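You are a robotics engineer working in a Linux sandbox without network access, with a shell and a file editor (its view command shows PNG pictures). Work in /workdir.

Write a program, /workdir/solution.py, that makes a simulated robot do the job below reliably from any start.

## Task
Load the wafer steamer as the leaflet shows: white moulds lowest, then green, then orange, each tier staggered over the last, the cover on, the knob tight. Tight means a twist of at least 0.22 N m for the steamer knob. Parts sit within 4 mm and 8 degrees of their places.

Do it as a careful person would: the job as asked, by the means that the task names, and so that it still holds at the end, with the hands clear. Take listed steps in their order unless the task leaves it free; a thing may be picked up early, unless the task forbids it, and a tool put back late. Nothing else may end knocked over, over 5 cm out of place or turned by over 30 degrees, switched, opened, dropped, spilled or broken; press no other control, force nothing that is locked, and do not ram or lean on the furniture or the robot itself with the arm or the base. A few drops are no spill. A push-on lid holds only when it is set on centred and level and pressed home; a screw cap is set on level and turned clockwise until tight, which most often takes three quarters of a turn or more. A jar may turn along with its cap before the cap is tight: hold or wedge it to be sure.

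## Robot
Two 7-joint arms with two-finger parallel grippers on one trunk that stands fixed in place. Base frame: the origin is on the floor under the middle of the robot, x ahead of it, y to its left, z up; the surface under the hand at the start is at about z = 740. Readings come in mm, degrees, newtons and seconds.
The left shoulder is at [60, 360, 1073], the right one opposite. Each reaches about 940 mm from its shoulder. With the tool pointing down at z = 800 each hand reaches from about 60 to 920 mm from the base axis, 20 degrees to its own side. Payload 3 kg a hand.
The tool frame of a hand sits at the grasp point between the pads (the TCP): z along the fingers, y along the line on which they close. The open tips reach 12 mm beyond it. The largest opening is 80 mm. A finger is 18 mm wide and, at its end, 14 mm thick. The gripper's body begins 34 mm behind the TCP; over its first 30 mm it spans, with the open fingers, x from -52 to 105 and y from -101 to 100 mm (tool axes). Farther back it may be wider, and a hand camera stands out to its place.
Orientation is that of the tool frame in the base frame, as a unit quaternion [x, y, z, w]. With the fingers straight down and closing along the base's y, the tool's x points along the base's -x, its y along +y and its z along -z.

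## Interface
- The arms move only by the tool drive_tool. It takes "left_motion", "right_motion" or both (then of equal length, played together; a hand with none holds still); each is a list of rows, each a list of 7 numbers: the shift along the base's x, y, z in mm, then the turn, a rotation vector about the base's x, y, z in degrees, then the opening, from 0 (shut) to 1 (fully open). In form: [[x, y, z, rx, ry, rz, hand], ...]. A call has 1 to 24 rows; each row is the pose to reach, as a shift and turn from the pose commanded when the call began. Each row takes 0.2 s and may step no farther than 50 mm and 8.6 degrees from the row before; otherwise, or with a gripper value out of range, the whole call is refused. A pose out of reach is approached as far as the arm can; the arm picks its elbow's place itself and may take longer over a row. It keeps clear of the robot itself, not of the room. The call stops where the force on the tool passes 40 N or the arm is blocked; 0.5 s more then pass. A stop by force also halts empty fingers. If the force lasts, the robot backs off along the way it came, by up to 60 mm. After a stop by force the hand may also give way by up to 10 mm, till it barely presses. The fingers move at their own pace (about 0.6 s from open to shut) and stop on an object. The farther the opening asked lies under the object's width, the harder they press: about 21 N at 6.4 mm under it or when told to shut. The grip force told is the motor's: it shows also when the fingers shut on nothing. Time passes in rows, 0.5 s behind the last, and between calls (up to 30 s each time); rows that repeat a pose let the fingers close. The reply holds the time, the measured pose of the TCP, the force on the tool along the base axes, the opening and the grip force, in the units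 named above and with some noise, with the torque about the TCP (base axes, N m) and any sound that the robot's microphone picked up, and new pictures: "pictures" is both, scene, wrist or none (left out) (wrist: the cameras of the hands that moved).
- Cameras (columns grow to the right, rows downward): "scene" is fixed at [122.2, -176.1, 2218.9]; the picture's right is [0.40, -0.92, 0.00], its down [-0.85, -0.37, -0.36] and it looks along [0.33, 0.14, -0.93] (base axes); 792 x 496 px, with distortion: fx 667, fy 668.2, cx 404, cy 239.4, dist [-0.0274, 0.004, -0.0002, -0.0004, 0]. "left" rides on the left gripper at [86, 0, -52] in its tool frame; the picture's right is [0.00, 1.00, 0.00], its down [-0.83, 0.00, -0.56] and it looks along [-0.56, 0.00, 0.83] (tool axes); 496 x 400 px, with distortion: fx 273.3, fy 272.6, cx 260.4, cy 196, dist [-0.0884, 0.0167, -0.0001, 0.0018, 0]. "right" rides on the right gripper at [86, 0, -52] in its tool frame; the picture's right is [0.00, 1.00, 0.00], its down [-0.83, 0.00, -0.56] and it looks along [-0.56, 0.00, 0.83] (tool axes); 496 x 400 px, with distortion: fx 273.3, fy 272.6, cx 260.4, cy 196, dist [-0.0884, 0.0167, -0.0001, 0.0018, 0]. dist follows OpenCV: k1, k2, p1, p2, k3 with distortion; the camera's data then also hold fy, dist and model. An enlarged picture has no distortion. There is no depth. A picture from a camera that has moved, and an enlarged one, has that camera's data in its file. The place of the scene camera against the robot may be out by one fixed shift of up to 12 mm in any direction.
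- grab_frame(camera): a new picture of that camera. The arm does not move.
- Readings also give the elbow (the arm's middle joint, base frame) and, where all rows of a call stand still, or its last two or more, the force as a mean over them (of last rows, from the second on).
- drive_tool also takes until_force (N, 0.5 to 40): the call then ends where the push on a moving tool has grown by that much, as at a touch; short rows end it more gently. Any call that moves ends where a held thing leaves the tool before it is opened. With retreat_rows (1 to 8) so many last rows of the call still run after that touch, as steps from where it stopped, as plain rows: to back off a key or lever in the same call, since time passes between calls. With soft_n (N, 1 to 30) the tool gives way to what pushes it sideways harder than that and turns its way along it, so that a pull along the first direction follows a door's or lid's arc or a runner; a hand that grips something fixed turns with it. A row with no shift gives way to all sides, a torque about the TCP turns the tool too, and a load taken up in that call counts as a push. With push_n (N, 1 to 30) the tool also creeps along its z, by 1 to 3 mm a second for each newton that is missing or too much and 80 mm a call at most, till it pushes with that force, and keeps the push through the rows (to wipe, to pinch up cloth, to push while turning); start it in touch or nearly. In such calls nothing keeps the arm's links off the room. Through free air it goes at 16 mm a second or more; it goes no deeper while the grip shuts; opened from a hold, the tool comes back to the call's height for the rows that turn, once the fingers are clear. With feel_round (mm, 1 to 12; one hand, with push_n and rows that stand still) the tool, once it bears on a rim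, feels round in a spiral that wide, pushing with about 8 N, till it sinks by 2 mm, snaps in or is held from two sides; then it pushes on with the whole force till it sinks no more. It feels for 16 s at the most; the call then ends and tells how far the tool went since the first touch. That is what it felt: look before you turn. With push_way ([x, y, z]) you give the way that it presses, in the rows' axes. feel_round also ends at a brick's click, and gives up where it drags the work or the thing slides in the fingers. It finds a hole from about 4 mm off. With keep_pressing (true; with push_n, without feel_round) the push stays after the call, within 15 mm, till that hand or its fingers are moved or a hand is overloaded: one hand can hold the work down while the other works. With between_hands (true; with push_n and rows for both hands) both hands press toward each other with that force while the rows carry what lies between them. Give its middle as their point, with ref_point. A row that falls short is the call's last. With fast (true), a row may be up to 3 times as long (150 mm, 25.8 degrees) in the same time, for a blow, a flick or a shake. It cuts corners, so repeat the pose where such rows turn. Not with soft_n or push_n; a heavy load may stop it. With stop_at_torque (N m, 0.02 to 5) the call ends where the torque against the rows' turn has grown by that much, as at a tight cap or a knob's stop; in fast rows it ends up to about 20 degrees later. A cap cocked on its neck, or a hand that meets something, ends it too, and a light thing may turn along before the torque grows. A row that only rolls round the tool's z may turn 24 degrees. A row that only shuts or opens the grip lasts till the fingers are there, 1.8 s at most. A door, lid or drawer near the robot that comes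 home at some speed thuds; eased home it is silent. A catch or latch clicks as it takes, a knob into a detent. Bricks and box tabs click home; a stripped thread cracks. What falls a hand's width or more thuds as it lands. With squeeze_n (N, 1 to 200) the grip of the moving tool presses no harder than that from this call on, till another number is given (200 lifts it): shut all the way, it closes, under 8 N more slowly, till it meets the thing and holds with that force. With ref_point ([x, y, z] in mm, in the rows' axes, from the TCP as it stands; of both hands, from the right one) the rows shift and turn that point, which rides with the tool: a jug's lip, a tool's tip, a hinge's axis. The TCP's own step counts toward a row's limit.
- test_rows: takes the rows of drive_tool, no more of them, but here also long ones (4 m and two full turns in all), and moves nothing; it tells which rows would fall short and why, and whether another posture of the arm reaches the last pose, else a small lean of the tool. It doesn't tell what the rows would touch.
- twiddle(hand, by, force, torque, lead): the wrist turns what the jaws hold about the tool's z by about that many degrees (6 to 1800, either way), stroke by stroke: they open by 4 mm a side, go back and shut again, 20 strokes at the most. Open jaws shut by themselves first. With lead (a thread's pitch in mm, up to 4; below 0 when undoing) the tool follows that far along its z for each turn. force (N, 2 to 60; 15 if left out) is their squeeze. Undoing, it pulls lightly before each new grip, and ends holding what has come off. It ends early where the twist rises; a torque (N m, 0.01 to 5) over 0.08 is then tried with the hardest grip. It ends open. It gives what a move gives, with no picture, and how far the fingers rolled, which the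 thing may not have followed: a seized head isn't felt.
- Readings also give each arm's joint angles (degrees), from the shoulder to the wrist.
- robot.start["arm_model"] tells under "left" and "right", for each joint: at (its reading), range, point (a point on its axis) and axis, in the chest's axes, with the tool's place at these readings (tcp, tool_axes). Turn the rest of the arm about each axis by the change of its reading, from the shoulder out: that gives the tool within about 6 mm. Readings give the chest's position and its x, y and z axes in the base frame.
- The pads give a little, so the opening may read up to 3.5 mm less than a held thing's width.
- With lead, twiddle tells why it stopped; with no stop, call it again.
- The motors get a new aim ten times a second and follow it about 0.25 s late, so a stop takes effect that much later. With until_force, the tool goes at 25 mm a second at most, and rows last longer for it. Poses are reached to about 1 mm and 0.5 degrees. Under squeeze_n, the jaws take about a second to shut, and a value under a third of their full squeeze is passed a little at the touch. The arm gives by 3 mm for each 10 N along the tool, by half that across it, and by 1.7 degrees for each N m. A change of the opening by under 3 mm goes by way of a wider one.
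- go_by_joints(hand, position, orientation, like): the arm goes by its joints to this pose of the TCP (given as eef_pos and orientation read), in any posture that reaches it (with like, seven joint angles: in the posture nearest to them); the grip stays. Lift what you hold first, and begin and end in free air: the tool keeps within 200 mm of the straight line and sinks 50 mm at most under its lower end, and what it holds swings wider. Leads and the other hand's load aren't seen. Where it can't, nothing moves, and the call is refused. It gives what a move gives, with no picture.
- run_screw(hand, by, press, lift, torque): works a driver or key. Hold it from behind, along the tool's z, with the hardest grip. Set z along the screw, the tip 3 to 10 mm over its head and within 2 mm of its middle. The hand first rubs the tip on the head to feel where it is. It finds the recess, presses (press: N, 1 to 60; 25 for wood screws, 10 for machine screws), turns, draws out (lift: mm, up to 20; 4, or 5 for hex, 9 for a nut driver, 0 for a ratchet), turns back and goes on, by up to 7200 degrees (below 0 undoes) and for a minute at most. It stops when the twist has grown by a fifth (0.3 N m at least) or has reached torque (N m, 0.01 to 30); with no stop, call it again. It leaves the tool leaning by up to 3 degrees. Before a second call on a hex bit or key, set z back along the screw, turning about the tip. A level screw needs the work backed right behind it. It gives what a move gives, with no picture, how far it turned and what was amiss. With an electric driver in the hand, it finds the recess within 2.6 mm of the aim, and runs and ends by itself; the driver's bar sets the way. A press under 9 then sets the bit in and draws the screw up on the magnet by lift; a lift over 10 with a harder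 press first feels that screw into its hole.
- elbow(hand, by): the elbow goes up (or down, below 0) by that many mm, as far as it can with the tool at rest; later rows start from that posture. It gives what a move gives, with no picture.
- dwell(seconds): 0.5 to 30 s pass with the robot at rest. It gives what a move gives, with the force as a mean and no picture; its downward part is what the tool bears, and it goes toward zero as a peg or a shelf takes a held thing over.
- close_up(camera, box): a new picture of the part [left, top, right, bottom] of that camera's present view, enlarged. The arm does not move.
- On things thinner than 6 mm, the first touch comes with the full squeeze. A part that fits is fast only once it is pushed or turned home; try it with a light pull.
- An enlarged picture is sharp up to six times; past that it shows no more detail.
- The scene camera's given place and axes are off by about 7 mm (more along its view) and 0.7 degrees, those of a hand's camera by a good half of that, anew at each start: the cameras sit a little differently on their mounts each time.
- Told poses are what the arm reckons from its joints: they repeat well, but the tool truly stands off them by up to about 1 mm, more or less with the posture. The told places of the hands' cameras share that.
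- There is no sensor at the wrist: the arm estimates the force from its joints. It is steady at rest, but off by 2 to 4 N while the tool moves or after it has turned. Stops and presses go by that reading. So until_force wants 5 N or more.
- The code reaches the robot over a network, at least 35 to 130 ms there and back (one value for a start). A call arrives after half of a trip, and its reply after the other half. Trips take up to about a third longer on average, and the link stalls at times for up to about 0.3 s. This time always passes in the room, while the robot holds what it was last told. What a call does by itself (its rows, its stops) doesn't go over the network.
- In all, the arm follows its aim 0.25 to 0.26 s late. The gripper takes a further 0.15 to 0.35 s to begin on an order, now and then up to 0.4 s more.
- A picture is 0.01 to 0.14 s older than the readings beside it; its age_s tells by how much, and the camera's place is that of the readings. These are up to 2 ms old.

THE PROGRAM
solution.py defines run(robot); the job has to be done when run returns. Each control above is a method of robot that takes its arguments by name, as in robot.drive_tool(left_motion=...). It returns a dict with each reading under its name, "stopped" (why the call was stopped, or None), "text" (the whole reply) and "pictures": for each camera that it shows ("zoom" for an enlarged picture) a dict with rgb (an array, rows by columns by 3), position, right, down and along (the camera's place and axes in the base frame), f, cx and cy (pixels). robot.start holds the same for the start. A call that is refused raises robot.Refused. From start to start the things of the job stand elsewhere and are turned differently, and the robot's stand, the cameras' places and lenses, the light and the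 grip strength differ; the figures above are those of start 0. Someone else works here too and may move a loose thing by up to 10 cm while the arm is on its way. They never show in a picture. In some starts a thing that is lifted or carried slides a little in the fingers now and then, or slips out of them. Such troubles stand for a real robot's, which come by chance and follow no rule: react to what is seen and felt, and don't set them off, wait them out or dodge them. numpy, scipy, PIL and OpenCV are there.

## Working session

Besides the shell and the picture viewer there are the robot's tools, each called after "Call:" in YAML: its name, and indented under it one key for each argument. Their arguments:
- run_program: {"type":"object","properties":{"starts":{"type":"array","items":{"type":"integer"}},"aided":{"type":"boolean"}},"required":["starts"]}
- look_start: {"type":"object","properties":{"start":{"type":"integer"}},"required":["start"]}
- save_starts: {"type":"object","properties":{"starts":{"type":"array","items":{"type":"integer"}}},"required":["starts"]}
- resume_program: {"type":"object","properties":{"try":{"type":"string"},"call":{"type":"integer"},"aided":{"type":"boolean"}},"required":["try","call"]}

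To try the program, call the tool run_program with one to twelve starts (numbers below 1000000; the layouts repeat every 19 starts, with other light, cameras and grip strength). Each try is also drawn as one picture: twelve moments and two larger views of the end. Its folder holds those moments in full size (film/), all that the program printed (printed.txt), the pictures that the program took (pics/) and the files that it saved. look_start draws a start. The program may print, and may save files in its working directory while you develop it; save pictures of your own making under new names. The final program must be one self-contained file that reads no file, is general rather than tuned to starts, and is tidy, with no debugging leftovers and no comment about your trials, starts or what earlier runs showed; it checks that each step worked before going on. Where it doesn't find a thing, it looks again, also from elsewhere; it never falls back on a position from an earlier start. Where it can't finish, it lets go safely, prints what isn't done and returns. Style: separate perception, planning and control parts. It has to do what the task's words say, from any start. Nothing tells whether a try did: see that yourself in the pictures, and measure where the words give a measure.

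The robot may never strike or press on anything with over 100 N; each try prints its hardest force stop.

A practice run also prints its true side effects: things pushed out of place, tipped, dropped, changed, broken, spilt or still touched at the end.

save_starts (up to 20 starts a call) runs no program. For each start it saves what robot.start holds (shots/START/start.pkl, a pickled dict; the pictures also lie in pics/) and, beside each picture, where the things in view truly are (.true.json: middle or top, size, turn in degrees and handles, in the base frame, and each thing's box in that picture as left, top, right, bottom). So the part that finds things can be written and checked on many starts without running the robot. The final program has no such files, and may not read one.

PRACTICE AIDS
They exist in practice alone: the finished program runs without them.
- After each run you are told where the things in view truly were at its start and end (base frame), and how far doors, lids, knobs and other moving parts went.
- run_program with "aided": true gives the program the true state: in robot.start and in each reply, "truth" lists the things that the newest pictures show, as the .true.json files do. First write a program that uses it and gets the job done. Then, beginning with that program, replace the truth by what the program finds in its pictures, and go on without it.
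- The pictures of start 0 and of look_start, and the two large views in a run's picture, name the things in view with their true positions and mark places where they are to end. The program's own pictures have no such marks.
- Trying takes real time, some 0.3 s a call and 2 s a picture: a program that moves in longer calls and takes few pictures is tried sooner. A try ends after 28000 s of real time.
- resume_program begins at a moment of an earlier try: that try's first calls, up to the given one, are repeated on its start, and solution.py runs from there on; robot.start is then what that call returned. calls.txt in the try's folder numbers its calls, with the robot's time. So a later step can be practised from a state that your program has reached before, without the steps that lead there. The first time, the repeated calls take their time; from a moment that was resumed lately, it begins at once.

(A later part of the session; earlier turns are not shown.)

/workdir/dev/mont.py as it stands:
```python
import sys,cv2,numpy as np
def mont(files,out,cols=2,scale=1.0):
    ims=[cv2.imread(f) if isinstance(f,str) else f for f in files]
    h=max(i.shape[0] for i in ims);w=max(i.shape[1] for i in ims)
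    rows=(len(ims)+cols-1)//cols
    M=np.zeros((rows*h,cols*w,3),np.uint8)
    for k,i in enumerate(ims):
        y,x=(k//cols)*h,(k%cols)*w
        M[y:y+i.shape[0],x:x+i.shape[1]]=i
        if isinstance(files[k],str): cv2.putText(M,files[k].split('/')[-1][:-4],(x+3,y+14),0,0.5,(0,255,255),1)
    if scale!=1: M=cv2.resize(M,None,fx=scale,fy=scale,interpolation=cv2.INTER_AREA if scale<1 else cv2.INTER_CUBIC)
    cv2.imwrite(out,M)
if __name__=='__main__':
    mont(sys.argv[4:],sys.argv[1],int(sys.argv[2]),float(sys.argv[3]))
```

View /workdir/runs/019_start1/film.png

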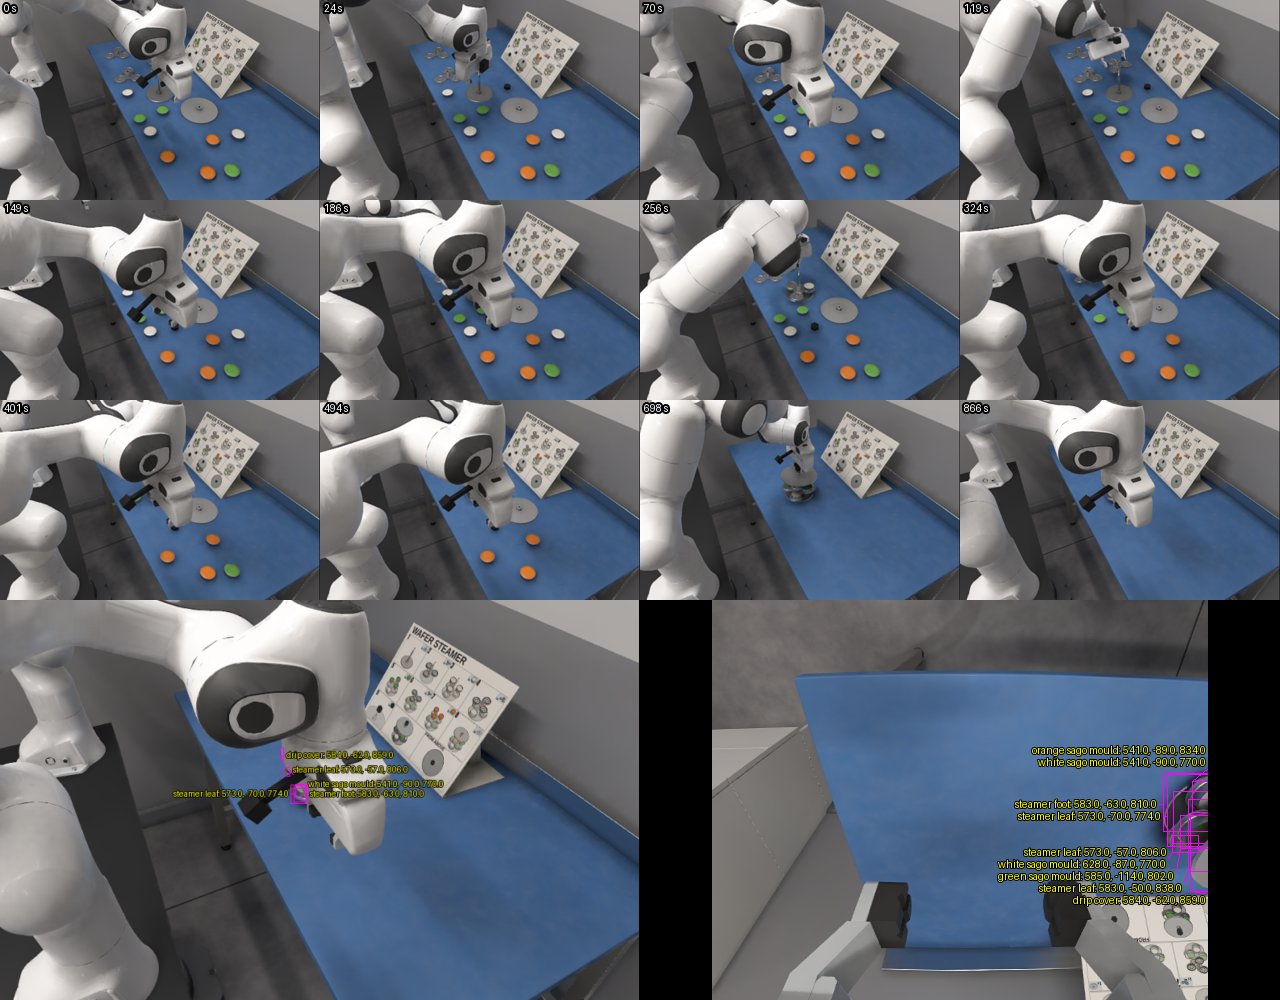

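```bash
cd /workdir && awk '/^STEP 8 /{f=1} f' runs/019_start2/log.txt | cut -c1-170 | head -40; echo; awk '/^STEP 15 /{f=1} f' runs/019_start6/log.txt | cut -c1-260 | head -90
```

```text
STEP 8 green mould 2 after call 169 real 516 cpu 63
  #170 365.6 l [398.4,-243.6,827.8] F[1.2,-0.1,-4.4] Tz-0.49 w80.0/0.2 q[51,44,11,92,-11,46,-80]  
  #171 366.4 l [394.8,-249.8,828.2] F[1.5,-0.1,-3.5] Tz-0.64 w80.0/0.1 q[51,44,12,91,-12,46,-82]  
  #172 picture 55 drive_tool
  FIT 55 fit_standing [ 396.98 -249.02  739.39] yaw 0.0 lean [0. 0.] sup 0.19 vis 1.00
green mould 2: things round the mould are not as they were
  #173 370.1 l [394.8,-250.0,949.4] F[2.9,-1.5,-3.9] Tz-0.45 w80.0/0.1 q[49,34,15,90,-10,58,-83]  
  #174 picture 56 drive_tool
  #175 374.1 l [396.0,-249.4,828.2] F[0.7,-0.9,-2.6] Tz-0.42 w80.0/0.0 q[51,44,12,91,-11,46,-82]  
  #176 picture 57 drive_tool
  FIT 57 fit_standing [ 396.74 -248.82  739.39] yaw 0.0 lean [0. 0.] sup 0.23 vis 1.00
green mould 2: things round the mould are not as they were
  #177 377.9 l [395.2,-249.7,949.1] F[1.2,-0.9,-2.7] Tz-0.44 w80.0/0.0 q[49,34,14,90,-9,58,-84]  
  #178 picture 58 drive_tool
  #179 381.9 l [395.9,-249.8,828.3] F[-1.1,-1.0,-3.7] Tz-0.56 w80.0/0.1 q[52,44,11,91,-12,46,-82]  
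  #180 picture 59 drive_tool
  FIT 59 fit_standing [ 396.83 -248.89  739.39] yaw 0.0 lean [0. 0.] sup 0.21 vis 1.00
green mould 2: things round the mould are not as they were
  #181 385.5 l [395.3,-249.5,949.1] F[0.7,0.1,-2.5] Tz-0.45 w80.0/0.1 q[50,33,14,90,-10,58,-83]  
  #182 picture 60 drive_tool
  #183 389.7 l [395.7,-249.2,828.0] F[1.5,-0.5,-2.0] Tz-0.67 w80.0/0.1 q[52,44,11,91,-12,46,-82]  
  #184 picture 61 drive_tool
  FIT 61 fit_standing [ 396.62 -248.58  739.39] yaw 0.0 lean [0. 0.] sup 0.29 vis 1.00
green mould 2: things round the mould are not as they were
  #185 393.3 l [395.3,-249.7,949.6] F[0.1,-1.4,-2.3] Tz-0.58 w80.0/0.1 q[50,33,14,90,-10,58,-83]  
  #186 picture 62 drive_tool
  #187 397.4 l [395.6,-249.9,828.0] F[1.0,-1.8,-1.8] Tz-0.62 w80.0/0.0 q[52,44,11,91,-11,46,-83]  
  #188 picture 63 drive_tool
  FIT 63 fit_standing [ 396.52 -249.16  739.39] yaw 0.0 lean [0. 0.] sup 0.31 vis 1.00
green mould 2: things round the mould are not as they were
  #189 401.1 l [395.4,-249.9,950.0] F[2.1,-1.1,-3.4] Tz-0.51 w80.0/0.0 q[50,33,14,90,-9,58,-84]  
  #190 picture 64 drive_tool
  #191 405.2 l [395.5,-250.0,828.7] F[-0.4,-1.0,-1.4] Tz-0.6 w80.0/0.1 q[50,44,13,91,-12,46,-82]  
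  #192 picture 65 drive_tool
  FIT 65 fit_standing [ 396.92 -248.98  739.39] yaw 0.0 lean [0. 0.] sup 0.17 vis 1.00
green mould 2: things round the mould are not as they were
GAVE UP
END after call 192 real 576
  #193 408.9 l [395.5,-249.5,949.3] F[0.2,-0.8,-2.9] Tz-0.37 w80.0/0.0 q[50,33,14,90,-9,57,-84]  
  #194 414.2 l [399.5,470.4,1049.5] F[-0.1,0.4,-0.2] Tz-0.43 w80.0/0.0 q[-3,-34,-15,154,-9,60,-10]  

STEP 15 knob after call 310 real 830 cpu 83
  #311 623.3 r [627.3,114.5,912.9] F[0.9,0.1,0.0] Tz0.18 w79.6/0.1 q[30,41,21,91,-73,55,-68]  
  #312 picture 93 drive_tool
  FIT 93 fit_level [652.03 106.11 847.96] yaw 0.0 lean [0. 0.] sup 1.00 vis 0.72
  #313 625.0 r [627.9,115.0,912.8] F[0.5,0.8,-0.7] Tz0.06 w79.6/0.1 q[30,41,21,90,-73,55,-68]  
  #314 625.8 r [627.9,115.0,913.0] F[0.5,0.7,-0.8] Tz0.07 w79.6/0.0 q[30,41,21,90,-73,55,-68]  
  #315 picture 94 close_up
  FIT 94 fit_rod [652.08 105.72 736.85] yaw 0.0 lean [0. 0.] sup 0.86 vis 1.00
  #316 628.5 r [435.3,72.6,824.8] F[-1.3,0.6,-1.8] Tz-0.12 w79.6/0.1 q[7,36,42,120,-39,38,-83]  
  #317 picture 95 drive_tool
  FIT 95 fit_standing [435.44  73.14 739.96] yaw 39.7 lean [0. 0.] sup 1.00 vis 1.00
  #318 631.1 r [435.4,73.0,787.7] F[-0.7,0.8,0.9] Tz-0.03 w51.5/0.2 q[10,40,38,118,-43,36,-82]  
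  #319 633.1 r [435.1,73.5,755.9] F[1.2,-1.8,1.9] Tz-0.15 w51.5/0.1 q[12,44,34,116,-46,34,-80] {'until_force': 8.0} 
  #320 634.8 r [435.2,73.4,755.9] F[1.1,-1.6,1.6] Tz-0.17 w33.7/29.2 q[12,44,34,117,-46,34,-80]  
  HOLD knob [ -0.32   0.13 -15.94] tilt 0.0 (tool 0.0, yaw 159) roll 0.1
  #321 636.6 r [435.2,73.1,801.0] F[0.5,0.1,-1.8] Tz-0.05 w33.7/28.8 q[9,39,39,119,-42,37,-83]  
  #322 637.4 r [435.1,73.2,800.8] F[0.5,-0.2,-1.9] Tz-0.08 w33.7/29.0 q[9,39,39,119,-42,37,-83]  
  #323 picture 96 close_up
  FIT 96 fit_close [435.49  74.06 785.55] yaw 39.6 lean [0.46 0.28] sup 0.99 vis 1.00
  HOLD knob [ -0.06  -0.97 -15.25] tilt 0.4 (tool 0.0, yaw 159) roll -0.3
  #324 640.8 r [651.9,105.4,914.8] F[0.3,0.1,-1.2] Tz0.11 w33.7/28.9 q[14,54,38,70,-34,67,-107]  
  #325 641.6 r [651.8,105.3,914.8] F[-0.2,0.2,-1.4] Tz0.09 w33.7/29.5 q[14,54,39,70,-34,67,-107]  
  #326 picture 97 close_up
  FIT 97 fit_close [652.17 105.95 899.45] yaw 40.2 lean [0.03 0.18] sup 0.88 vis 1.00
  HOLD knob [ -0.12  -0.71 -15.35] tilt 0.4 (tool 0.5, yaw 160) roll -0.3
  #327 643.3 r [651.9,105.2,900.5] F[-0.4,0.6,-1.3] Tz0.03 w33.7/28.7 q[14,55,38,70,-34,66,-107]  
  #328 644.6 r [652.1,104.9,893.3] F[-0.6,-0.4,1.1] Tz-0.04 w33.7/28.7 q[14,55,38,71,-34,65,-107] {'until_force': 8.0} ["stopped in row 2 (right hand): the force on the tool changed by as much as was asked; the commanded pose now lies on the row's line, as far
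  #329 664.4 r [652.6,103.9,891.7] F[0.4,1.1,-2.7] Tz0.04 w51.8/0.0 q[35,49,5,71,-5,60,61] {'hand': 'right', 'by': 360.0, 'torque': 0.35, 'lead': np.float64(1.25)} ['fingers rolled: 360.0', 'strokes: 3']
STEP 16 tightening after call 329 real 905 cpu 84
  #330 665.1 r [652.6,103.9,891.7] F[0.2,1.3,-2.7] Tz0.05 w51.8/0.1 q[35,49,5,71,-5,60,61]  
  #331 picture 98 close_up
  FIT 98 fit_knob [651.46 105.85 876.45] yaw -20.2 lean [-0.17  0.02] sup 0.99 vis 1.00
  #332 667.1 r [651.5,105.8,892.8] F[0.1,0.4,-2.6] Tz0.12 w51.8/0.1 q[35,49,5,71,-4,60,60]  
  #333 733.6 r [652.0,105.8,890.4] F[-1.0,-1.3,-0.9] Tz0.19 w52.0/0.1 q[44,49,-8,71,7,61,106] {'hand': 'right', 'by': 1080.0, 'torque': 0.35, 'lead': np.float64(1.25)} ['fingers rolled: 950.0', 'strokes: 6']
  #334 734.4 r [652.1,105.8,890.4] F[-0.9,-1.3,-1.0] Tz0.18 w52.0/0.1 q[44,49,-8,71,7,61,106]  
  #335 picture 99 close_up
  FIT 99 fit_knob [652.44 106.82 873.04] yaw -10.8 lean [-0.   0.2] sup 0.97 vis 1.00
  #336 736.1 r [652.0,106.8,888.7] F[-1.2,-1.1,-1.5] Tz0.12 w52.0/0.0 q[44,49,-8,71,7,60,106]  
  #337 801.4 r [652.2,104.8,885.8] F[-1.0,1.7,-3.2] Tz0.06 w52.4/0.1 q[43,50,-7,71,6,60,95] {'hand': 'right', 'by': 888.2600619843906, 'torque': 0.35, 'lead': np.float64(1.25)} ['fingers rolled: 888.0', 'strokes: 6']
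  #338 802.2 r [652.2,104.8,885.7] F[-0.8,1.6,-3.2] Tz0.07 w52.4/0.0 q[43,50,-7,71,6,60,95]  
  #339 picture 100 close_up
  FIT 100 fit_knob [653.36 106.55 869.95] yaw 8.2 lean [-0.05  0.1 ] sup 0.99 vis 1.00
  #340 804.9 r [653.6,107.0,886.0] F[0.1,0.9,-3.7] Tz0.01 w52.4/0.0 q[42,50,-6,71,5,60,88]  
  #341 833.4 r [652.8,106.3,885.9] F[0.0,-2.3,-0.7] Tz0.16 w51.8/0.1 q[42,50,-5,71,5,60,88] {'hand': 'right', 'by': 180.0, 'torque': 0.35, 'lead': np.float64(1.25)} ['fingers rolled: 180.0', 'strokes: 3']
  #342 834.2 r [652.8,106.3,885.9] F[0.1,-2.6,-0.8] Tz0.13 w51.8/0.1 q[42,50,-5,71,5,60,88]  
  #343 picture 101 close_up
  FIT 101 fit_knob [653.46 107.97 869.8 ] yaw 9.7 lean [-0.1   0.14] sup 0.99 vis 1.00
  #344 836.3 r [653.2,107.8,886.0] F[0.4,-1.0,-0.4] Tz0.05 w51.8/0.0 q[42,50,-5,71,5,60,86]  
  #345 863.6 r [653.2,107.5,886.3] F[1.2,1.3,-1.1] Tz0.06 w52.4/0.1 q[41,50,-5,71,5,60,86] {'hand': 'right', 'by': 180.0, 'torque': 0.35, 'lead': np.float64(1.25)} ['fingers rolled: 180.0', 'strokes: 3']
  #346 864.4 r [653.2,107.5,886.3] F[0.8,1.2,-1.0] Tz0.06 w52.4/0.0 q[41,50,-5,71,5,60,86]  
  #347 picture 102 close_up
  FIT 102 fit_knob [652.67 109.54 870.14] yaw 27.8 lean [0.1  0.01] sup 0.94 vis 1.00
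  #348 867.2 r [652.8,109.1,885.7] F[1.4,-0.4,1.3] Tz0.01 w52.4/0.0 q[40,50,-2,70,2,60,70]  
  #349 887.9 r [651.2,110.1,885.9] F[2.6,-0.7,-1.1] Tz0.1 w52.0/0.0 q[40,50,-2,71,2,60,69] {'hand': 'right', 'by': 180.0, 'torque': 0.35, 'lead': np.float64(1.25)} ['fingers rolled: 180.0', 'strokes: 2']
  #350 888.7 r [651.2,110.1,886.0] F[2.6,-0.7,-0.9] Tz0.11 w52.0/0.1 q[40,50,-2,71,2,60,69]  
  #351 picture 103 close_up
  FIT 103 fit_knob [652.63 116.58 871.48] yaw 5.3 lean [-0.12 -3.28] sup 0.41 vis 0.92
tightening: the knob is not seen on the rod
  #352 891.8 r [651.9,109.7,950.4] F[0.3,-1.6,-3.9] Tz-0.02 w52.0/0.1 q[40,45,-2,69,1,66,69]  
  #353 picture 104 drive_tool
  #354 894.0 r [651.8,109.7,950.0] F[-0.3,-1.2,-3.2] Tz-0.01 w52.0/0.1 q[40,45,-2,69,1,66,69]  
  #355 picture 105 close_up
  FIT 105 fit_knob [655.41 112.17 867.62] yaw 0.5 lean [ 0.03 -0.12] sup 0.21 vis 1.00
tightening: the knob is not seen on the rod
  #356 picture 106 drive_tool
  #357 897.1 r [651.8,109.7,950.0] F[-0.1,-0.7,-2.8] Tz0.02 w52.0/0.1 q[40,45,-2,69,1,66,69]  
  #358 picture 107 close_up
  FIT 107 fit_knob [653.49 112.14 868.19] yaw -13.9 lean [0.19 0.39] sup 0.19 vis 1.00
tightening: the knob is not seen on the rod
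  #359 picture 108 drive_tool
  #360 900.5 r [651.8,109.7,950.0] F[-0.3,-0.9,-2.9] Tz0.01 w52.0/0.1 q[40,45,-2,69,1,66,69]  
  #361 picture 109 close_up
  FIT 109 fit_knob [653.38 112.17 868.26] yaw -14.8 lean [0.06 0.37] sup 0.21 vis 1.00
tightening: the knob is not seen on the rod
  #362 picture 110 drive_tool
  #363 903.7 r [651.8,109.7,950.0] F[-0.1,-0.8,-3.0] Tz-0.03 w52.0/0.1 q[40,45,-2,69,1,66,69]  
  #364 picture 111 close_up
  FIT 111 fit_knob [655.16 112.34 868.  ] yaw -0.5 lean [-0.13 -0.15] sup 0.17 vis 1.00
tightening: the knob is not seen on the rod
  #365 picture 112 drive_tool
  #366 906.9 r [651.8,109.7,950.0] F[-0.1,-1.1,-2.8] Tz0.01 w52.0/0.1 q[40,45,-2,69,1,66,69]  
  #367 picture 113 close_up
  FIT 113 fit_knob [652.72 113.08 870.99] yaw -10.6 lean [-0.42  0.73] sup 0.21 vis 1.00
tightening: the knob is not seen on the rod
GAVE UP
END after call 367 real 1364
  #368 912.5 r [399.4,-470.0,1049.4] F[2.2,-0.6,-1.3] Tz-0.02 w52.0/0.0 q[7,-36,-24,153,-16,61,-4]  
```

```bash
cd /workdir && ls runs/019_start2/pics | sed -n '100,125p' | tr '\n' ' '; cat dev/lib.py; python3 dev/mont.py /tmp/m.png 3 1 runs/019_start2/fits/055_standing.jpg runs/019_start2/fits/057_standing.jpg runs/019_start2/pics/055_left.png; grep -h fit_standing runs/019_*/log.txt | awk '{print $(NF-2)}' | sort | tr '\n' ' '
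```

```text
170_right.png 174_right.json 174_right.png 179_right.json 179_right.png 183_left.json 183_left.png 189_zoom.json 189_zoom.png 191_left.json 191_left.png 194_zoom.json 194_zoom.png 200_zoom.json 200_zoom.png 203_left.json 203_left.png 206_left.json 206_left.png 208_left.json 208_left.png 210_left.json 210_left.png 212_left.json 212_left.png 214_left.json import pickle,os,json,time,sys
sys.path.insert(0,'/workdir/dev')
from mont import mont
def draw(m,size=400,pad=1.25):
    px,n=m.trace(np.zeros((1,6)));px=px[0];seen=sample(m.view.clear,px)>.99
    q=px[seen] if seen.sum()>3 else px
    c=(q.min(0)+q.max(0))/2;h=(q.max(0)-q.min(0)).max()/2*pad;S=size/2/h
    M=np.array([[S,0,size/2-S*c[0]],[0,S,size/2-S*c[1]]])
    im=cv2.warpAffine(np.ascontiguousarray(m.view.rgb[...,::-1]).astype('u1'),M,(size,size),flags=cv2.INTER_CUBIC)
    for p,s in zip(px,seen): cv2.circle(im,tuple(np.clip(np.round(M@[*p,1]),-9999,9999).astype(int).tolist()),1,(255,0,255) if s else (0,0,0),-1)
    cv2.putText(im,f'{m.support:.2f} {m.visible:.2f}',(3,size-5),0,.5,(0,255,255));return im
class _U(pickle.Unpickler):
    def persistent_load(s,i): return globals().get(i)
def state(f): return _U(open('/workdir/runs/'+f,'rb')).load()[1]
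np.set_printoptions(precision=2,suppress=True,linewidth=200)
def loadfit(run,name):
    """the view and arguments of a logged fit"""
    pic,pos,axes,clear,args,n=pickle.load(open(f'/workdir/runs/{run}/fits/{name}.pkl','rb'))
    import glob
    fs=sorted(glob.glob(f'/workdir/runs/{run}/pics/*.png'),key=lambda f:int(os.path.basename(f).split('_')[0]))
    fs=[f for f in fs if not os.path.basename(f).startswith('000')]
    pic['rgb']=cv2.imread(fs[n-1])[...,::-1].copy()
    v=View(pic,np.zeros(6)); v.position,v.axes=pos,axes
    v.clear=np.unpackbits(clear)[:v.clear.size].reshape(v.clear.shape).astype('f4')
    return v,[globals()[a.upper()] if isinstance(a,str) and a.upper() in globals() else a for a in args]
0.06 0.17 0.19 0.21 0.23 0.29 0.31 0.83 0.85 0.90 0.92 0.93 0.93 0.94 0.97 0.99 0.99 0.99 1.00 1.00 1.00 1.00 1.00 1.00 1.00 1.00 1.00 1.00 1.00 1.00 1.00 1.00 1.00 1.00 1.00 1.00 1.00 1.00 1.00 1.00 1.00 1.00 1.00 1.00 1.00 1.00 1.00 1.00 1.00 1.00 1.00 1.00 1.00 1.00 1.00 1.00 1.00 1.00 1.00 1.00 1.00 1.00 1.00 1.00 1.00 1.00 1.00 1.00 1.00 1.00 1.00 1.00 1.00 1.00 1.00 1.00 1.00 1.00 1.00 1.00 1.00 1.00 1.00 1.00 1.00 1.00 1.00 1.00 1.00 1.00 [ WARN:0@0.018] global loadsave.cpp:275 findDecoder imread_('runs/019_start2/pics/055_left.png'): can't open/read file: check file path/integrity
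Traceback (most recent call last):
  File "/workdir/dev/mont.py", line 14, in <module>
    mont(sys.argv[4:],sys.argv[1],int(sys.argv[2]),float(sys.argv[3]))
    ~~~~^^^^^^^^^^^^^^^^^^^^^^^^^^^^^^^^^^^^^^^^^^^^^^^^^^^^^^^^^^^^^^
  File "/workdir/dev/mont.py", line 4, in mont
    h=max(i.shape[0] for i in ims);w=max(i.shape[1] for i in ims)
  File "/workdir/dev/mont.py", line 4, in <genexpr>
    h=max(i.shape[0] for i in ims);w=max(i.shape[1] for i in ims)
          ^^^^^^^
AttributeError: 'NoneType' object has no attribute 'shape'
```

View /tmp/m.png

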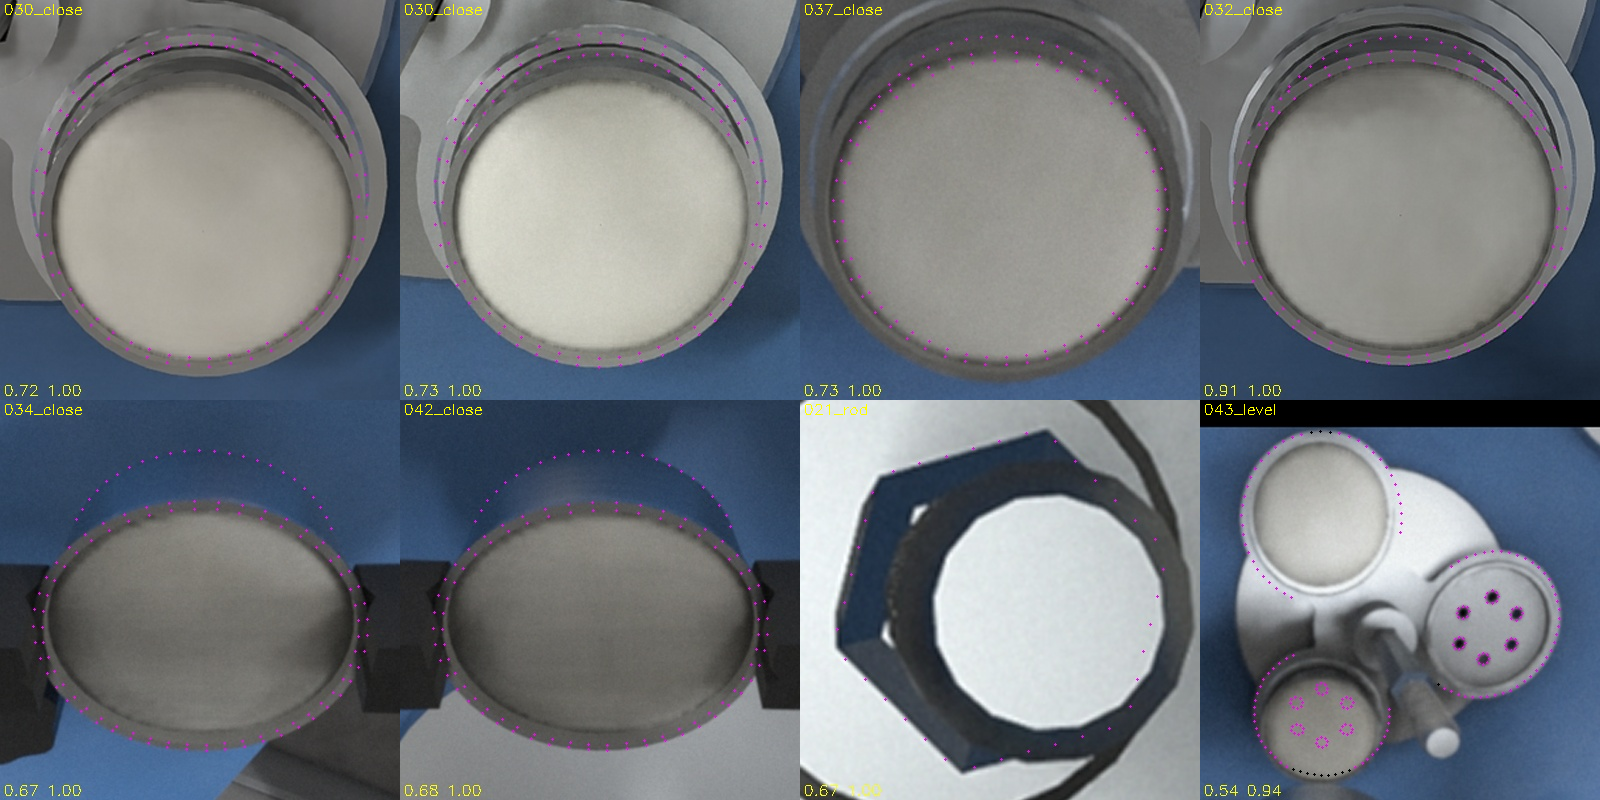

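```bash
cd /workdir && python3 dev/mont.py /tmp/m.png 3 1 runs/019_start2/fits/055_standing.jpg runs/019_start2/fits/057_standing.jpg runs/019_start2/pics/203_left.png
```

```text
(no output)
```

View /tmp/m.png

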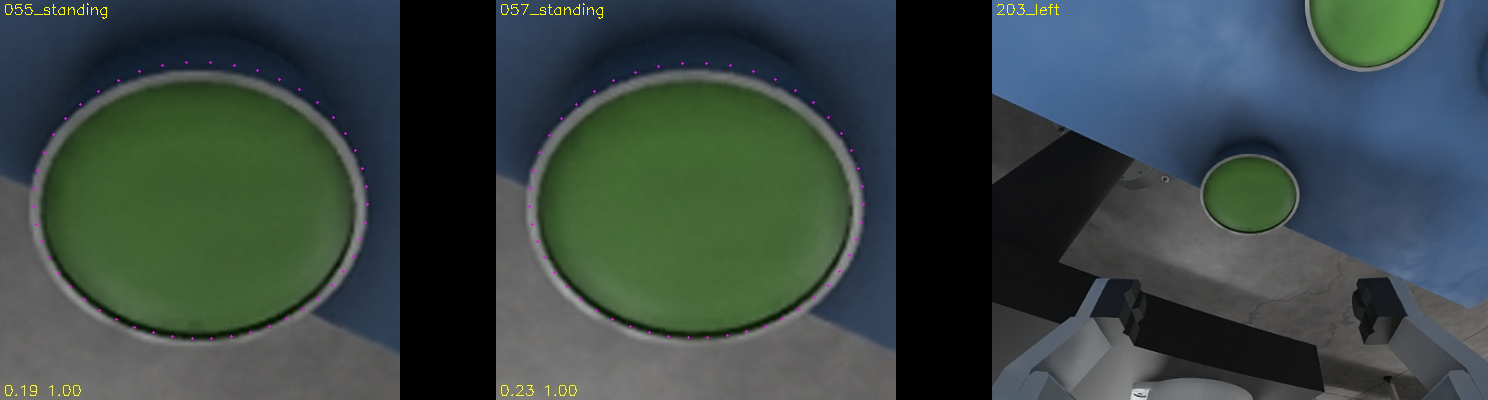

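```bash
cd /workdir && for s in 1 3 4 5; do echo "== $s"; awk '/^STEP 16 /{f=1} f' runs/019_start$s/log.txt | grep -v picture | sed -e "s/'lead': np.float64(1.25)//; s/'hand': '[a-z]*', //; s/q\[[-0-9,]*,\([-0-9]*\)\]/q\1/" | cut -c1-190; done
```

```text
== 1
STEP 16 tightening after call 340 real 925 cpu 90
  #341 698.4 r [585.9,-61.5,892.2] F[2.5,3.2,-4.0] Tz0.03 w51.8/0.1 q45  
  FIT 102 fit_knob [586.67 -60.52 876.87] yaw 0.2 lean [-0.08 -0.02] sup 0.94 vis 1.00
  #343 700.4 r [586.9,-60.6,892.6] F[1.8,0.8,-1.9] Tz0.02 w51.8/0.0 q45  
  #344 765.4 r [585.4,-61.5,888.7] F[1.4,4.1,-2.4] Tz0.04 w51.8/0.1 q91 {'by': 1080.0, 'torque': 0.35, } ['fingers rolled: 960.0', 'strokes: 6']
  #345 766.3 r [585.4,-61.5,888.8] F[1.0,3.8,-2.8] Tz0.05 w51.8/0.1 q91  
  FIT 103 fit_knob [586.79 -60.76 873.49] yaw -0.2 lean [-0.1   0.07] sup 0.97 vis 1.00
  #347 768.3 r [586.9,-61.0,889.7] F[3.4,3.9,-4.8] Tz0.05 w51.8/0.0 q91  
  #348 841.0 r [586.0,-61.0,885.3] F[0.9,3.0,-2.5] Tz-0.03 w52.8/0.1 q72 {'by': 954.6255322557372, 'torque': 0.35, } ['fingers rolled: 869.0', 'strokes: 7', 'stopped: the twist at the wrist 
  #349 841.9 r [586.0,-61.1,885.3] F[1.6,3.7,-2.8] Tz-0.03 w52.8/0.1 q72  
  FIT 104 fit_knob [586.94 -60.51 870.49] yaw 18.4 lean [-0.13  0.03] sup 0.97 vis 1.00
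  #351 843.8 r [586.3,-60.3,886.5] F[2.5,2.6,-3.6] Tz-0.01 w52.8/0.1 q72  
  #352 845.6 r [586.1,-60.5,886.4] F[1.2,1.4,-2.3] Tz-0.01 w33.7/23.0 q72  
  #353 846.8 r [586.2,-60.5,886.3] F[-3.6,0.5,3.7] Tz-0.04 w33.7/23.3 q72  
  #354 848.2 r [587.6,-60.2,886.2] F[2.2,3.5,0.4] Tz0.39 w33.7/22.7 q82  
  #355 849.1 r [587.6,-60.2,886.2] F[1.7,3.0,-3.3] Tz-0.06 w33.7/22.9 q82  
  #356 850.1 r [587.6,-60.2,886.3] F[2.1,3.0,-2.8] Tz0.04 w51.5/0.1 q82  
  #357 850.9 r [587.6,-60.2,886.2] F[1.5,3.1,-3.5] Tz0.01 w51.5/0.1 q82  
  FIT 105 fit_knob [583.93 -63.53 870.4 ] yaw 8.6 lean [-0.12  0.02] sup 0.99 vis 0.93
  #359 853.0 r [584.0,-63.1,886.4] F[1.7,3.5,-2.9] Tz-0.09 w51.5/0.0 q81  
  #360 854.8 r [583.9,-63.5,886.1] F[0.2,1.8,-3.0] Tz-0.05 w33.7/23.2 q81  
  #361 856.0 r [583.9,-63.5,886.1] F[-1.9,2.3,2.0] Tz-0.07 w33.7/23.3 q81  
  #362 857.0 r [584.3,-62.9,886.1] F[0.1,-0.3,1.5] Tz-0.11 w33.7/23.0 q83 {'stop_at_torque': 0.35200000000000004} ['stopped in row 2 (right hand): the torque grew by the amount asked; the co
  #363 857.9 r [584.3,-62.9,886.1] F[0.4,-0.8,2.1] Tz-0.17 w33.7/22.6 q82  
  #364 859.1 r [584.3,-62.9,886.1] F[-0.3,-0.9,1.3] Tz0.05 w51.8/0.1 q82  
  #365 860.9 r [583.7,-63.4,950.1] F[1.2,-1.0,1.2] Tz0.1 w51.8/0.0 q82  
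END after call 365 real 1276
  #366 861.8 r [583.7,-63.3,949.9] F[1.2,-0.9,1.7] Tz0.06 w51.8/0.2 q82  
  #367 865.5 r [399.8,-470.5,1050.1] F[1.1,-2.7,1.3] Tz0.04 w51.8/0.0 q-6  
== 3
STEP 16 tightening after call 348 real 982 cpu 88
  #349 704.2 l [761.4,148.4,890.6] F[0.2,0.0,-0.6] Tz-0.06 w51.8/0.0 q-90  
  FIT 101 fit_knob [762.1  148.43 875.12] yaw -1.0 lean [0.07 0.09] sup 0.97 vis 1.00
  #351 706.1 l [762.6,148.1,892.3] F[0.6,1.1,-2.0] Tz-0.08 w51.8/0.2 q-90  
  #352 776.5 l [761.8,148.0,887.3] F[-0.1,0.9,-1.6] Tz-0.14 w51.8/0.1 q-199 {'by': 1080.0, 'torque': 0.35, } ['fingers rolled: 1010.0', 'strokes: 7']
  #353 777.3 l [761.8,148.0,887.3] F[-0.2,0.8,-1.5] Tz-0.11 w51.8/0.0 q-199  
  FIT 102 fit_knob [761.81 148.28 871.64] yaw 7.9 lean [-0.02 -0.09] sup 0.89 vis 1.00
  #355 779.2 l [761.8,148.1,887.2] F[-0.3,0.2,-0.7] Tz-0.19 w51.8/0.1 q-198  
  #356 845.3 l [761.4,147.4,884.9] F[-1.4,-1.0,-1.6] Tz-0.02 w51.8/0.0 q-64 {'by': 754.0081891459486, 'torque': 0.35, } ['fingers rolled: 754.0', 'strokes: 6']
  #357 846.1 l [761.4,147.4,885.0] F[-1.3,-1.0,-1.4] Tz-0.03 w51.8/0.1 q-64  
  FIT 103 fit_knob [762.1  147.59 869.13] yaw -26.9 lean [-0.02  0.09] sup 0.75 vis 1.00
  #359 848.2 l [762.0,148.5,884.7] F[-0.7,-0.2,-1.5] Tz-0.13 w51.8/0.0 q-64  
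  #360 869.7 l [762.1,149.5,885.0] F[-0.9,-1.0,-1.8] Tz0.05 w52.5/0.1 q-64 {'by': 180.0, 'torque': 0.35, } ['fingers rolled: 180.0', 'strokes: 3']
  #361 870.5 l [762.1,149.5,885.1] F[-1.0,-1.0,-1.8] Tz0.07 w52.5/0.0 q-64  
  FIT 104 fit_knob [763.04 148.64 868.76] yaw -5.3 lean [-0.12 -0.01] sup 0.79 vis 1.00
  #363 873.3 l [762.8,148.0,884.2] F[-0.8,-0.5,-2.4] Tz0.14 w52.5/0.0 q-44  
  #364 895.3 l [762.9,148.9,884.7] F[-0.8,0.2,-1.1] Tz-0.16 w53.1/0.0 q-44 {'by': 180.0, 'torque': 0.35, } ['fingers rolled: 180.0', 'strokes: 3']
  #365 896.9 l [762.8,148.9,884.6] F[-1.0,0.0,-1.1] Tz-0.14 w52.1/0.1 q-44  
  FIT 105 fit_knob [762.43 150.1  868.82] yaw -5.1 lean [-0.02  0.08] sup 0.92 vis 1.00
  #367 898.6 l [762.6,150.4,884.6] F[-0.2,-1.1,-1.1] Tz-0.15 w52.1/0.0 q-44  
  #368 919.6 l [762.4,150.9,885.0] F[-0.2,-0.9,-2.6] Tz-0.12 w52.1/0.0 q-44 {'by': 180.0, 'torque': 0.35, } ['fingers rolled: 180.0', 'strokes: 3']
  #369 920.4 l [762.3,151.0,884.9] F[-0.2,-0.6,-2.5] Tz-0.1 w52.1/0.1 q-44  
  FIT 106 fit_knob [762.05 152.61 869.11] yaw -10.2 lean [-0.07 -0.05] sup 0.96 vis 1.00
  #371 922.9 l [762.4,152.7,885.0] F[0.2,-1.6,-1.3] Tz-0.1 w52.1/0.1 q-49  
  #372 943.9 l [761.8,153.7,885.2] F[-0.5,-0.8,-1.6] Tz-0.18 w52.5/0.1 q-49 {'by': 180.0, 'torque': 0.35, } ['fingers rolled: 180.0', 'strokes: 3']
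  #373 944.6 l [761.8,153.7,885.2] F[-0.9,-0.8,-1.7] Tz-0.18 w52.5/0.1 q-49  
  FIT 107 fit_knob [761.59 157.02 868.88] yaw -27.8 lean [-0.22 -0.07] sup 0.79 vis 1.00
  #375 947.4 l [761.2,157.1,885.0] F[0.2,0.1,-1.4] Tz-0.07 w52.5/0.0 q-65  
  #376 969.2 l [760.7,157.5,885.0] F[-0.1,-0.1,-1.1] Tz-0.12 w52.5/0.0 q-65 {'by': 180.0, 'torque': 0.35, } ['fingers rolled: 180.0', 'strokes: 3']
  #377 970.0 l [760.7,157.5,885.0] F[-0.4,0.0,-1.3] Tz-0.1 w52.5/0.1 q-65  
  FIT 108 fit_knob [761.4  159.37 869.13] yaw -14.7 lean [ 0.09 -0.04] sup 0.75 vis 1.00
  #379 972.6 l [761.8,159.2,885.4] F[-1.4,-0.8,-2.4] Tz-0.05 w52.5/0.3 q-54  
  #380 995.2 l [760.6,159.1,885.3] F[-0.5,-0.6,-1.6] Tz-0.15 w52.1/0.1 q-53 {'by': 180.0, 'torque': 0.35, } ['fingers rolled: 180.0', 'strokes: 3']
  #381 996.0 l [760.6,159.1,885.2] F[-0.3,-0.8,-1.8] Tz-0.15 w52.1/0.0 q-53  
  FIT 109 fit_knob [761.59 159.28 868.98] yaw -8.3 lean [ 0.04 -0.03] sup 0.89 vis 1.00
  #383 998.6 l [761.7,159.6,884.8] F[0.0,-1.0,-2.0] Tz-0.08 w52.1/0.1 q-48  
  #384 1000.3 l [761.7,159.6,884.7] F[-0.7,-1.2,-1.6] Tz-0.07 w33.7/44.8 q-48  
  #385 1001.4 l [761.7,159.6,884.7] F[-3.5,0.3,5.5] Tz-0.01 w33.7/44.8 q-48  
  #386 1002.8 l [762.3,159.9,884.8] F[-1.4,-0.2,4.4] Tz0.25 w33.7/44.8 q-58  
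  #387 1003.6 l [762.3,159.9,884.8] F[-0.6,-1.3,-1.6] Tz-0.11 w33.7/44.6 q-58  
  #388 1004.7 l [762.2,159.9,884.7] F[-0.3,-0.6,-1.7] Tz-0.14 w51.5/0.0 q-58  
  #389 1005.5 l [762.2,159.9,884.8] F[-0.2,-0.6,-1.7] Tz-0.15 w51.5/0.1 q-58  
  FIT 110 fit_knob [763.12 159.77 868.95] yaw -19.3 lean [-0.09  0.06] sup 0.78 vis 1.00
  #391 1007.4 l [763.0,160.5,884.6] F[-1.3,-0.3,-0.9] Tz-0.14 w51.5/0.0 q-58  
  #392 1008.6 l [762.9,160.4,884.5] F[-0.7,-0.5,-1.0] Tz-0.1 w33.7/45.1 q-58  
  #393 1009.8 l [763.0,160.3,884.5] F[-3.7,0.8,6.3] Tz-0.15 w33.7/45.6 q-58  
  #394 1011.0 l [763.8,160.3,884.6] F[-1.3,-0.1,0.5] Tz-0.07 w33.7/45.0 q-63 {'stop_at_torque': 0.35200000000000004} ['stopped in row 3 (left hand): the torque grew by the amount asked; the 
  #395 1011.8 l [763.8,160.3,884.6] F[-0.7,0.1,-0.2] Tz-0.01 w33.7/44.9 q-63  
  #396 1013.0 l [763.8,160.3,884.6] F[-0.5,0.7,-0.3] Tz0.1 w51.5/0.0 q-63  
  #397 1014.7 l [763.5,160.3,949.2] F[-0.2,0.4,-1.2] Tz0.01 w51.5/0.2 q-64  
END after call 397 real 1525
  #398 1018.7 l [399.9,470.3,1049.8] F[-0.4,-1.5,-1.1] Tz-0.14 w51.5/0.0 q-17  
== 4
STEP 16 tightening after call 307 real 876 cpu 80
  #308 612.2 r [666.1,102.4,893.4] F[-0.6,1.8,-0.2] Tz-0.33 w52.1/0.0 q25  
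  FIT 95 fit_knob [666.18 102.04 876.71] yaw 9.8 lean [-0.08 -0.07] sup 0.90 vis 1.00
  #310 614.0 r [665.7,103.1,892.6] F[-0.5,0.1,0.2] Tz-0.14 w52.1/0.0 q25  
  #311 680.8 r [665.4,102.9,888.3] F[0.6,-0.6,-3.2] Tz-0.24 w51.8/0.0 q104 {'by': 1080.0, 'torque': 0.35, } ['fingers rolled: 980.0', 'strokes: 6']
  #312 681.6 r [665.4,102.9,888.3] F[0.2,-0.3,-3.5] Tz-0.24 w51.8/0.1 q104  
  FIT 96 fit_knob [666.42 101.97 873.28] yaw -10.6 lean [-0.07  0.1 ] sup 0.82 vis 1.00
  #314 683.4 r [666.5,101.8,889.6] F[1.2,0.7,-2.9] Tz-0.24 w51.8/0.0 q104  
  #315 747.1 r [666.2,102.4,887.5] F[-2.4,0.4,1.7] Tz-0.19 w52.1/0.0 q-54 {'by': 730.0871314462202, 'torque': 0.35, } ['fingers rolled: 730.0', 'strokes: 6']
  #316 747.8 r [666.2,102.4,887.5] F[-2.4,0.6,1.2] Tz-0.19 w52.1/0.1 q-54  
  FIT 97 fit_knob [666.39 101.02 871.05] yaw -20.4 lean [ 0.17 -0.09] sup 0.92 vis 1.00
  #318 749.8 r [666.0,100.9,886.8] F[-4.8,0.3,2.3] Tz-0.18 w52.1/0.1 q-55  
  #319 767.2 r [665.9,102.7,885.9] F[1.1,0.9,-1.1] Tz-0.21 w51.8/0.1 q53 {'by': 180.0, 'torque': 0.35, } ['fingers rolled: 102.0', 'strokes: 3', 'stopped: the twist at the wrist rose to the 
  #320 768.0 r [665.9,102.7,886.0] F[1.2,0.7,-1.4] Tz-0.24 w51.8/0.0 q53  
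  FIT 98 fit_knob [666.54 101.76 870.44] yaw -21.6 lean [-0.03 -0.07] sup 0.93 vis 1.00
  #322 770.5 r [666.6,101.8,886.6] F[-1.5,1.1,-3.0] Tz-0.18 w51.8/0.0 q58  
  #323 772.2 r [666.7,102.2,886.7] F[-0.4,3.5,-2.9] Tz-0.07 w33.6/38.2 q58  
  #324 773.4 r [666.7,102.2,886.6] F[-3.1,0.7,2.6] Tz-0.25 w33.6/37.8 q58  
  #325 774.9 r [667.1,101.8,886.6] F[-2.0,0.1,7.6] Tz0.12 w33.6/38.3 q69  
  #326 775.7 r [667.1,101.8,886.6] F[0.2,2.5,1.2] Tz-0.29 w33.6/37.7 q69  
  #327 776.6 r [667.1,101.7,886.6] F[0.4,1.9,0.3] Tz-0.31 w51.6/0.0 q69  
  #328 777.4 r [667.1,101.8,886.6] F[0.4,1.9,0.1] Tz-0.28 w51.6/0.1 q69  
  FIT 99 fit_knob [667.03 101.43 870.39] yaw 26.8 lean [-0.02  0.02] sup 0.96 vis 1.00
  #330 779.3 r [667.1,101.8,886.6] F[0.7,2.0,-0.3] Tz-0.23 w51.6/0.1 q69  
  #331 781.0 r [667.1,101.8,886.6] F[1.1,2.0,-0.3] Tz-0.23 w33.6/37.8 q69  
  #332 782.2 r [667.1,101.8,886.6] F[-0.3,0.3,4.6] Tz-0.14 w33.6/37.7 q69  
  #333 783.2 r [667.1,102.4,886.4] F[0.0,0.7,-0.9] Tz-0.07 w33.6/37.6 q71 {'stop_at_torque': 0.35200000000000004} ['stopped in row 3 (right hand): the torque grew by the amount asked; the co
  #334 784.0 r [667.1,102.4,886.4] F[-0.4,2.1,-1.0] Tz-0.06 w33.6/37.9 q71  
  #335 785.2 r [667.1,102.4,886.5] F[0.1,1.3,-1.0] Tz0.06 w51.6/0.0 q71  
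  #336 786.9 r [667.5,101.7,950.8] F[-1.5,0.8,-0.1] Tz-0.09 w51.6/0.1 q71  
END after call 336 real 1244
  #337 791.4 r [399.2,-470.1,1049.3] F[-1.3,0.6,-1.3] Tz-0.04 w51.6/0.1 q-5  
== 5
STEP 16 tightening after call 319 real 949 cpu 93
  #320 654.0 r [554.6,89.5,893.3] F[0.1,-0.5,0.0] Tz-0.04 w52.0/0.0 q26  
  FIT 97 fit_knob [553.66  88.7  876.75] yaw 19.9 lean [0.04 0.02] sup 0.94 vis 1.00
  #322 656.0 r [553.9,89.0,893.6] F[-0.4,-0.4,0.3] Tz-0.05 w52.0/0.1 q26  
  #323 725.6 r [553.5,89.5,891.3] F[-1.8,2.0,-1.0] Tz0.16 w52.0/0.0 q119 {'by': 1080.0, 'torque': 0.35, } ['fingers rolled: 1000.0', 'strokes: 7']
  #324 726.5 r [553.5,89.5,891.3] F[-1.8,2.0,-0.8] Tz0.15 w52.0/0.1 q119  
  FIT 98 fit_knob [553.73  88.19 873.52] yaw -22.4 lean [0.03 0.1 ] sup 0.92 vis 1.00
  #326 728.5 r [553.8,88.2,890.1] F[-1.8,2.3,-0.6] Tz0.11 w52.0/0.1 q120  
  #327 796.2 r [553.6,89.0,886.3] F[0.1,0.8,1.0] Tz0.03 w51.8/0.0 q44 {'by': 816.1011997676542, 'torque': 0.35, } ['fingers rolled: 816.0', 'strokes: 6']
  #328 797.0 r [553.6,89.0,886.3] F[-0.1,0.6,1.0] Tz0.03 w51.8/0.0 q44  
  FIT 99 fit_knob [553.28  88.55 870.54] yaw 1.3 lean [ 0.06 -0.02] sup 0.93 vis 1.00
  #330 799.0 r [553.7,89.2,886.4] F[0.5,0.4,1.1] Tz0.07 w51.8/0.0 q42  
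  #331 833.7 r [553.2,90.4,885.5] F[-0.2,-0.3,0.4] Tz-0.1 w52.5/0.1 q42 {'by': 180.0, 'torque': 0.35, } ['fingers rolled: 180.0', 'strokes: 4']
  #332 834.5 r [553.2,90.4,885.5] F[-0.2,-0.3,0.3] Tz-0.09 w52.5/0.1 q42  
  FIT 100 fit_knob [551.97  89.82 870.59] yaw -17.8 lean [ 0.12 -0.02] sup 0.94 vis 1.00
  #334 837.4 r [552.0,89.9,887.2] F[-1.0,1.0,-0.9] Tz0.03 w52.5/0.0 q60  
  #335 858.4 r [552.2,89.8,887.0] F[-1.2,1.8,-0.6] Tz0.16 w52.5/0.1 q115 {'by': 180.0, 'torque': 0.35, } ['fingers rolled: 180.0', 'strokes: 2']
  #336 859.2 r [552.2,89.8,887.0] F[-1.3,1.9,-0.5] Tz0.15 w52.5/0.1 q115  
  FIT 101 fit_knob [551.92  89.74 870.33] yaw -25.5 lean [0.03 0.14] sup 0.89 vis 1.00
  #338 862.7 r [552.2,89.7,886.0] F[-0.5,1.4,-0.3] Tz-0.01 w52.5/0.1 q68  
  #339 884.4 r [550.6,89.7,886.3] F[0.3,1.5,-0.1] Tz0.05 w52.5/0.1 q67 {'by': 180.0, 'torque': 0.35, } ['fingers rolled: 180.0', 'strokes: 2']
  #340 885.1 r [550.6,89.7,886.2] F[0.4,1.5,-0.1] Tz0.05 w52.5/0.0 q67  
  FIT 102 fit_knob [552.02  88.19 870.44] yaw 20.5 lean [-0.03  0.07] sup 0.93 vis 1.00
  #342 887.7 r [551.9,88.2,886.7] F[-0.4,1.6,-0.6] Tz0.0 w52.5/0.1 q80  
  #343 909.2 r [553.9,87.7,886.7] F[-1.4,1.2,0.4] Tz-0.03 w52.5/0.1 q80 {'by': 180.0, 'torque': 0.35, } ['fingers rolled: 180.0', 'strokes: 2']
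  #344 910.0 r [553.8,87.7,886.7] F[-1.4,1.2,0.4] Tz-0.03 w52.5/0.1 q80  
  FIT 103 fit_knob [551.34  88.82 870.65] yaw 12.3 lean [0.04 0.05] sup 0.96 vis 1.00
  #346 912.7 r [552.1,89.5,886.8] F[-2.1,1.8,-0.8] Tz0.02 w52.5/0.1 q88  
  #347 933.9 r [551.4,90.2,887.3] F[-1.3,2.7,0.2] Tz0.15 w52.5/0.0 q86 {'by': 180.0, 'torque': 0.35, } ['fingers rolled: 180.0', 'strokes: 2']
  #348 934.7 r [551.4,90.2,887.3] F[-1.3,2.7,0.2] Tz0.16 w52.5/0.1 q86  
  FIT 104 fit_knob [551.64  88.87 870.58] yaw 4.1 lean [0.02 0.01] sup 0.96 vis 1.00
  #350 937.4 r [551.5,89.1,886.5] F[-0.8,1.1,0.6] Tz0.14 w52.5/0.1 q94  
  #351 958.0 r [551.5,89.5,887.3] F[-1.6,1.3,-0.5] Tz0.1 w52.2/0.0 q95 {'by': 180.0, 'torque': 0.35, } ['fingers rolled: 180.0', 'strokes: 2']
  #352 959.0 r [551.5,89.5,887.3] F[-1.5,1.3,-0.5] Tz0.1 w52.2/0.1 q95  
  FIT 105 fit_knob [550.71  89.67 870.78] yaw -16.0 lean [ 0.02 -0.02] sup 0.94 vis 1.00
  #354 962.5 r [550.9,90.0,886.7] F[0.1,1.5,0.5] Tz0.05 w52.2/0.1 q58  
  #355 964.6 r [550.9,90.2,886.6] F[-0.5,2.1,0.9] Tz0.07 w33.5/41.7 q58  
  #356 965.8 r [550.9,90.2,886.5] F[-3.2,-0.9,8.8] Tz0.04 w33.5/42.0 q58  
  #357 967.4 r [551.5,90.1,886.1] F[-0.8,1.3,6.7] Tz0.46 w33.5/42.4 q69  
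  #358 968.2 r [551.6,90.2,886.1] F[-2.5,0.1,3.8] Tz0.01 w33.5/41.5 q69  
  #359 969.4 r [551.7,90.0,884.9] F[-0.9,1.0,0.9] Tz-0.05 w52.5/0.1 q69  
  #360 970.2 r [551.7,90.0,885.1] F[-1.0,1.0,0.7] Tz-0.05 w52.5/0.1 q69  
  FIT 106 fit_knob [551.28  88.71 870.37] yaw -25.9 lean [-0.04  0.04] sup 0.97 vis 1.00
  #362 972.3 r [551.3,88.6,886.0] F[-0.7,1.5,0.1] Tz-0.01 w52.5/0.1 q68  
  #363 974.2 r [551.2,88.9,886.0] F[-0.4,3.1,-0.2] Tz0.04 w33.5/41.9 q67  
  #364 975.4 r [551.3,89.0,886.0] F[-2.4,0.8,7.5] Tz0.03 w33.5/42.3 q67  
  #365 976.4 r [551.7,89.1,885.9] F[0.0,0.1,0.0] Tz-0.12 w33.5/42.0 q69 {'stop_at_torque': 0.35200000000000004} ['stopped in row 2 (right hand): the torque grew by the amount asked; the comm
  #366 977.1 r [551.7,89.1,885.9] F[0.8,-0.4,-0.6] Tz-0.02 w33.5/42.0 q68  
  #367 978.1 r [551.7,89.0,885.9] F[0.8,-0.2,-0.3] Tz0.06 w52.5/0.0 q68  
  #368 980.0 r [551.6,88.9,950.7] F[-1.4,-1.5,-0.9] Tz-0.08 w52.5/0.0 q69  
END after call 368 real 1542
  #369 984.2 r [399.5,-470.0,1050.4] F[-0.6,-2.4,-0.3] Tz-0.01 w52.5/0.1 q-3  
```

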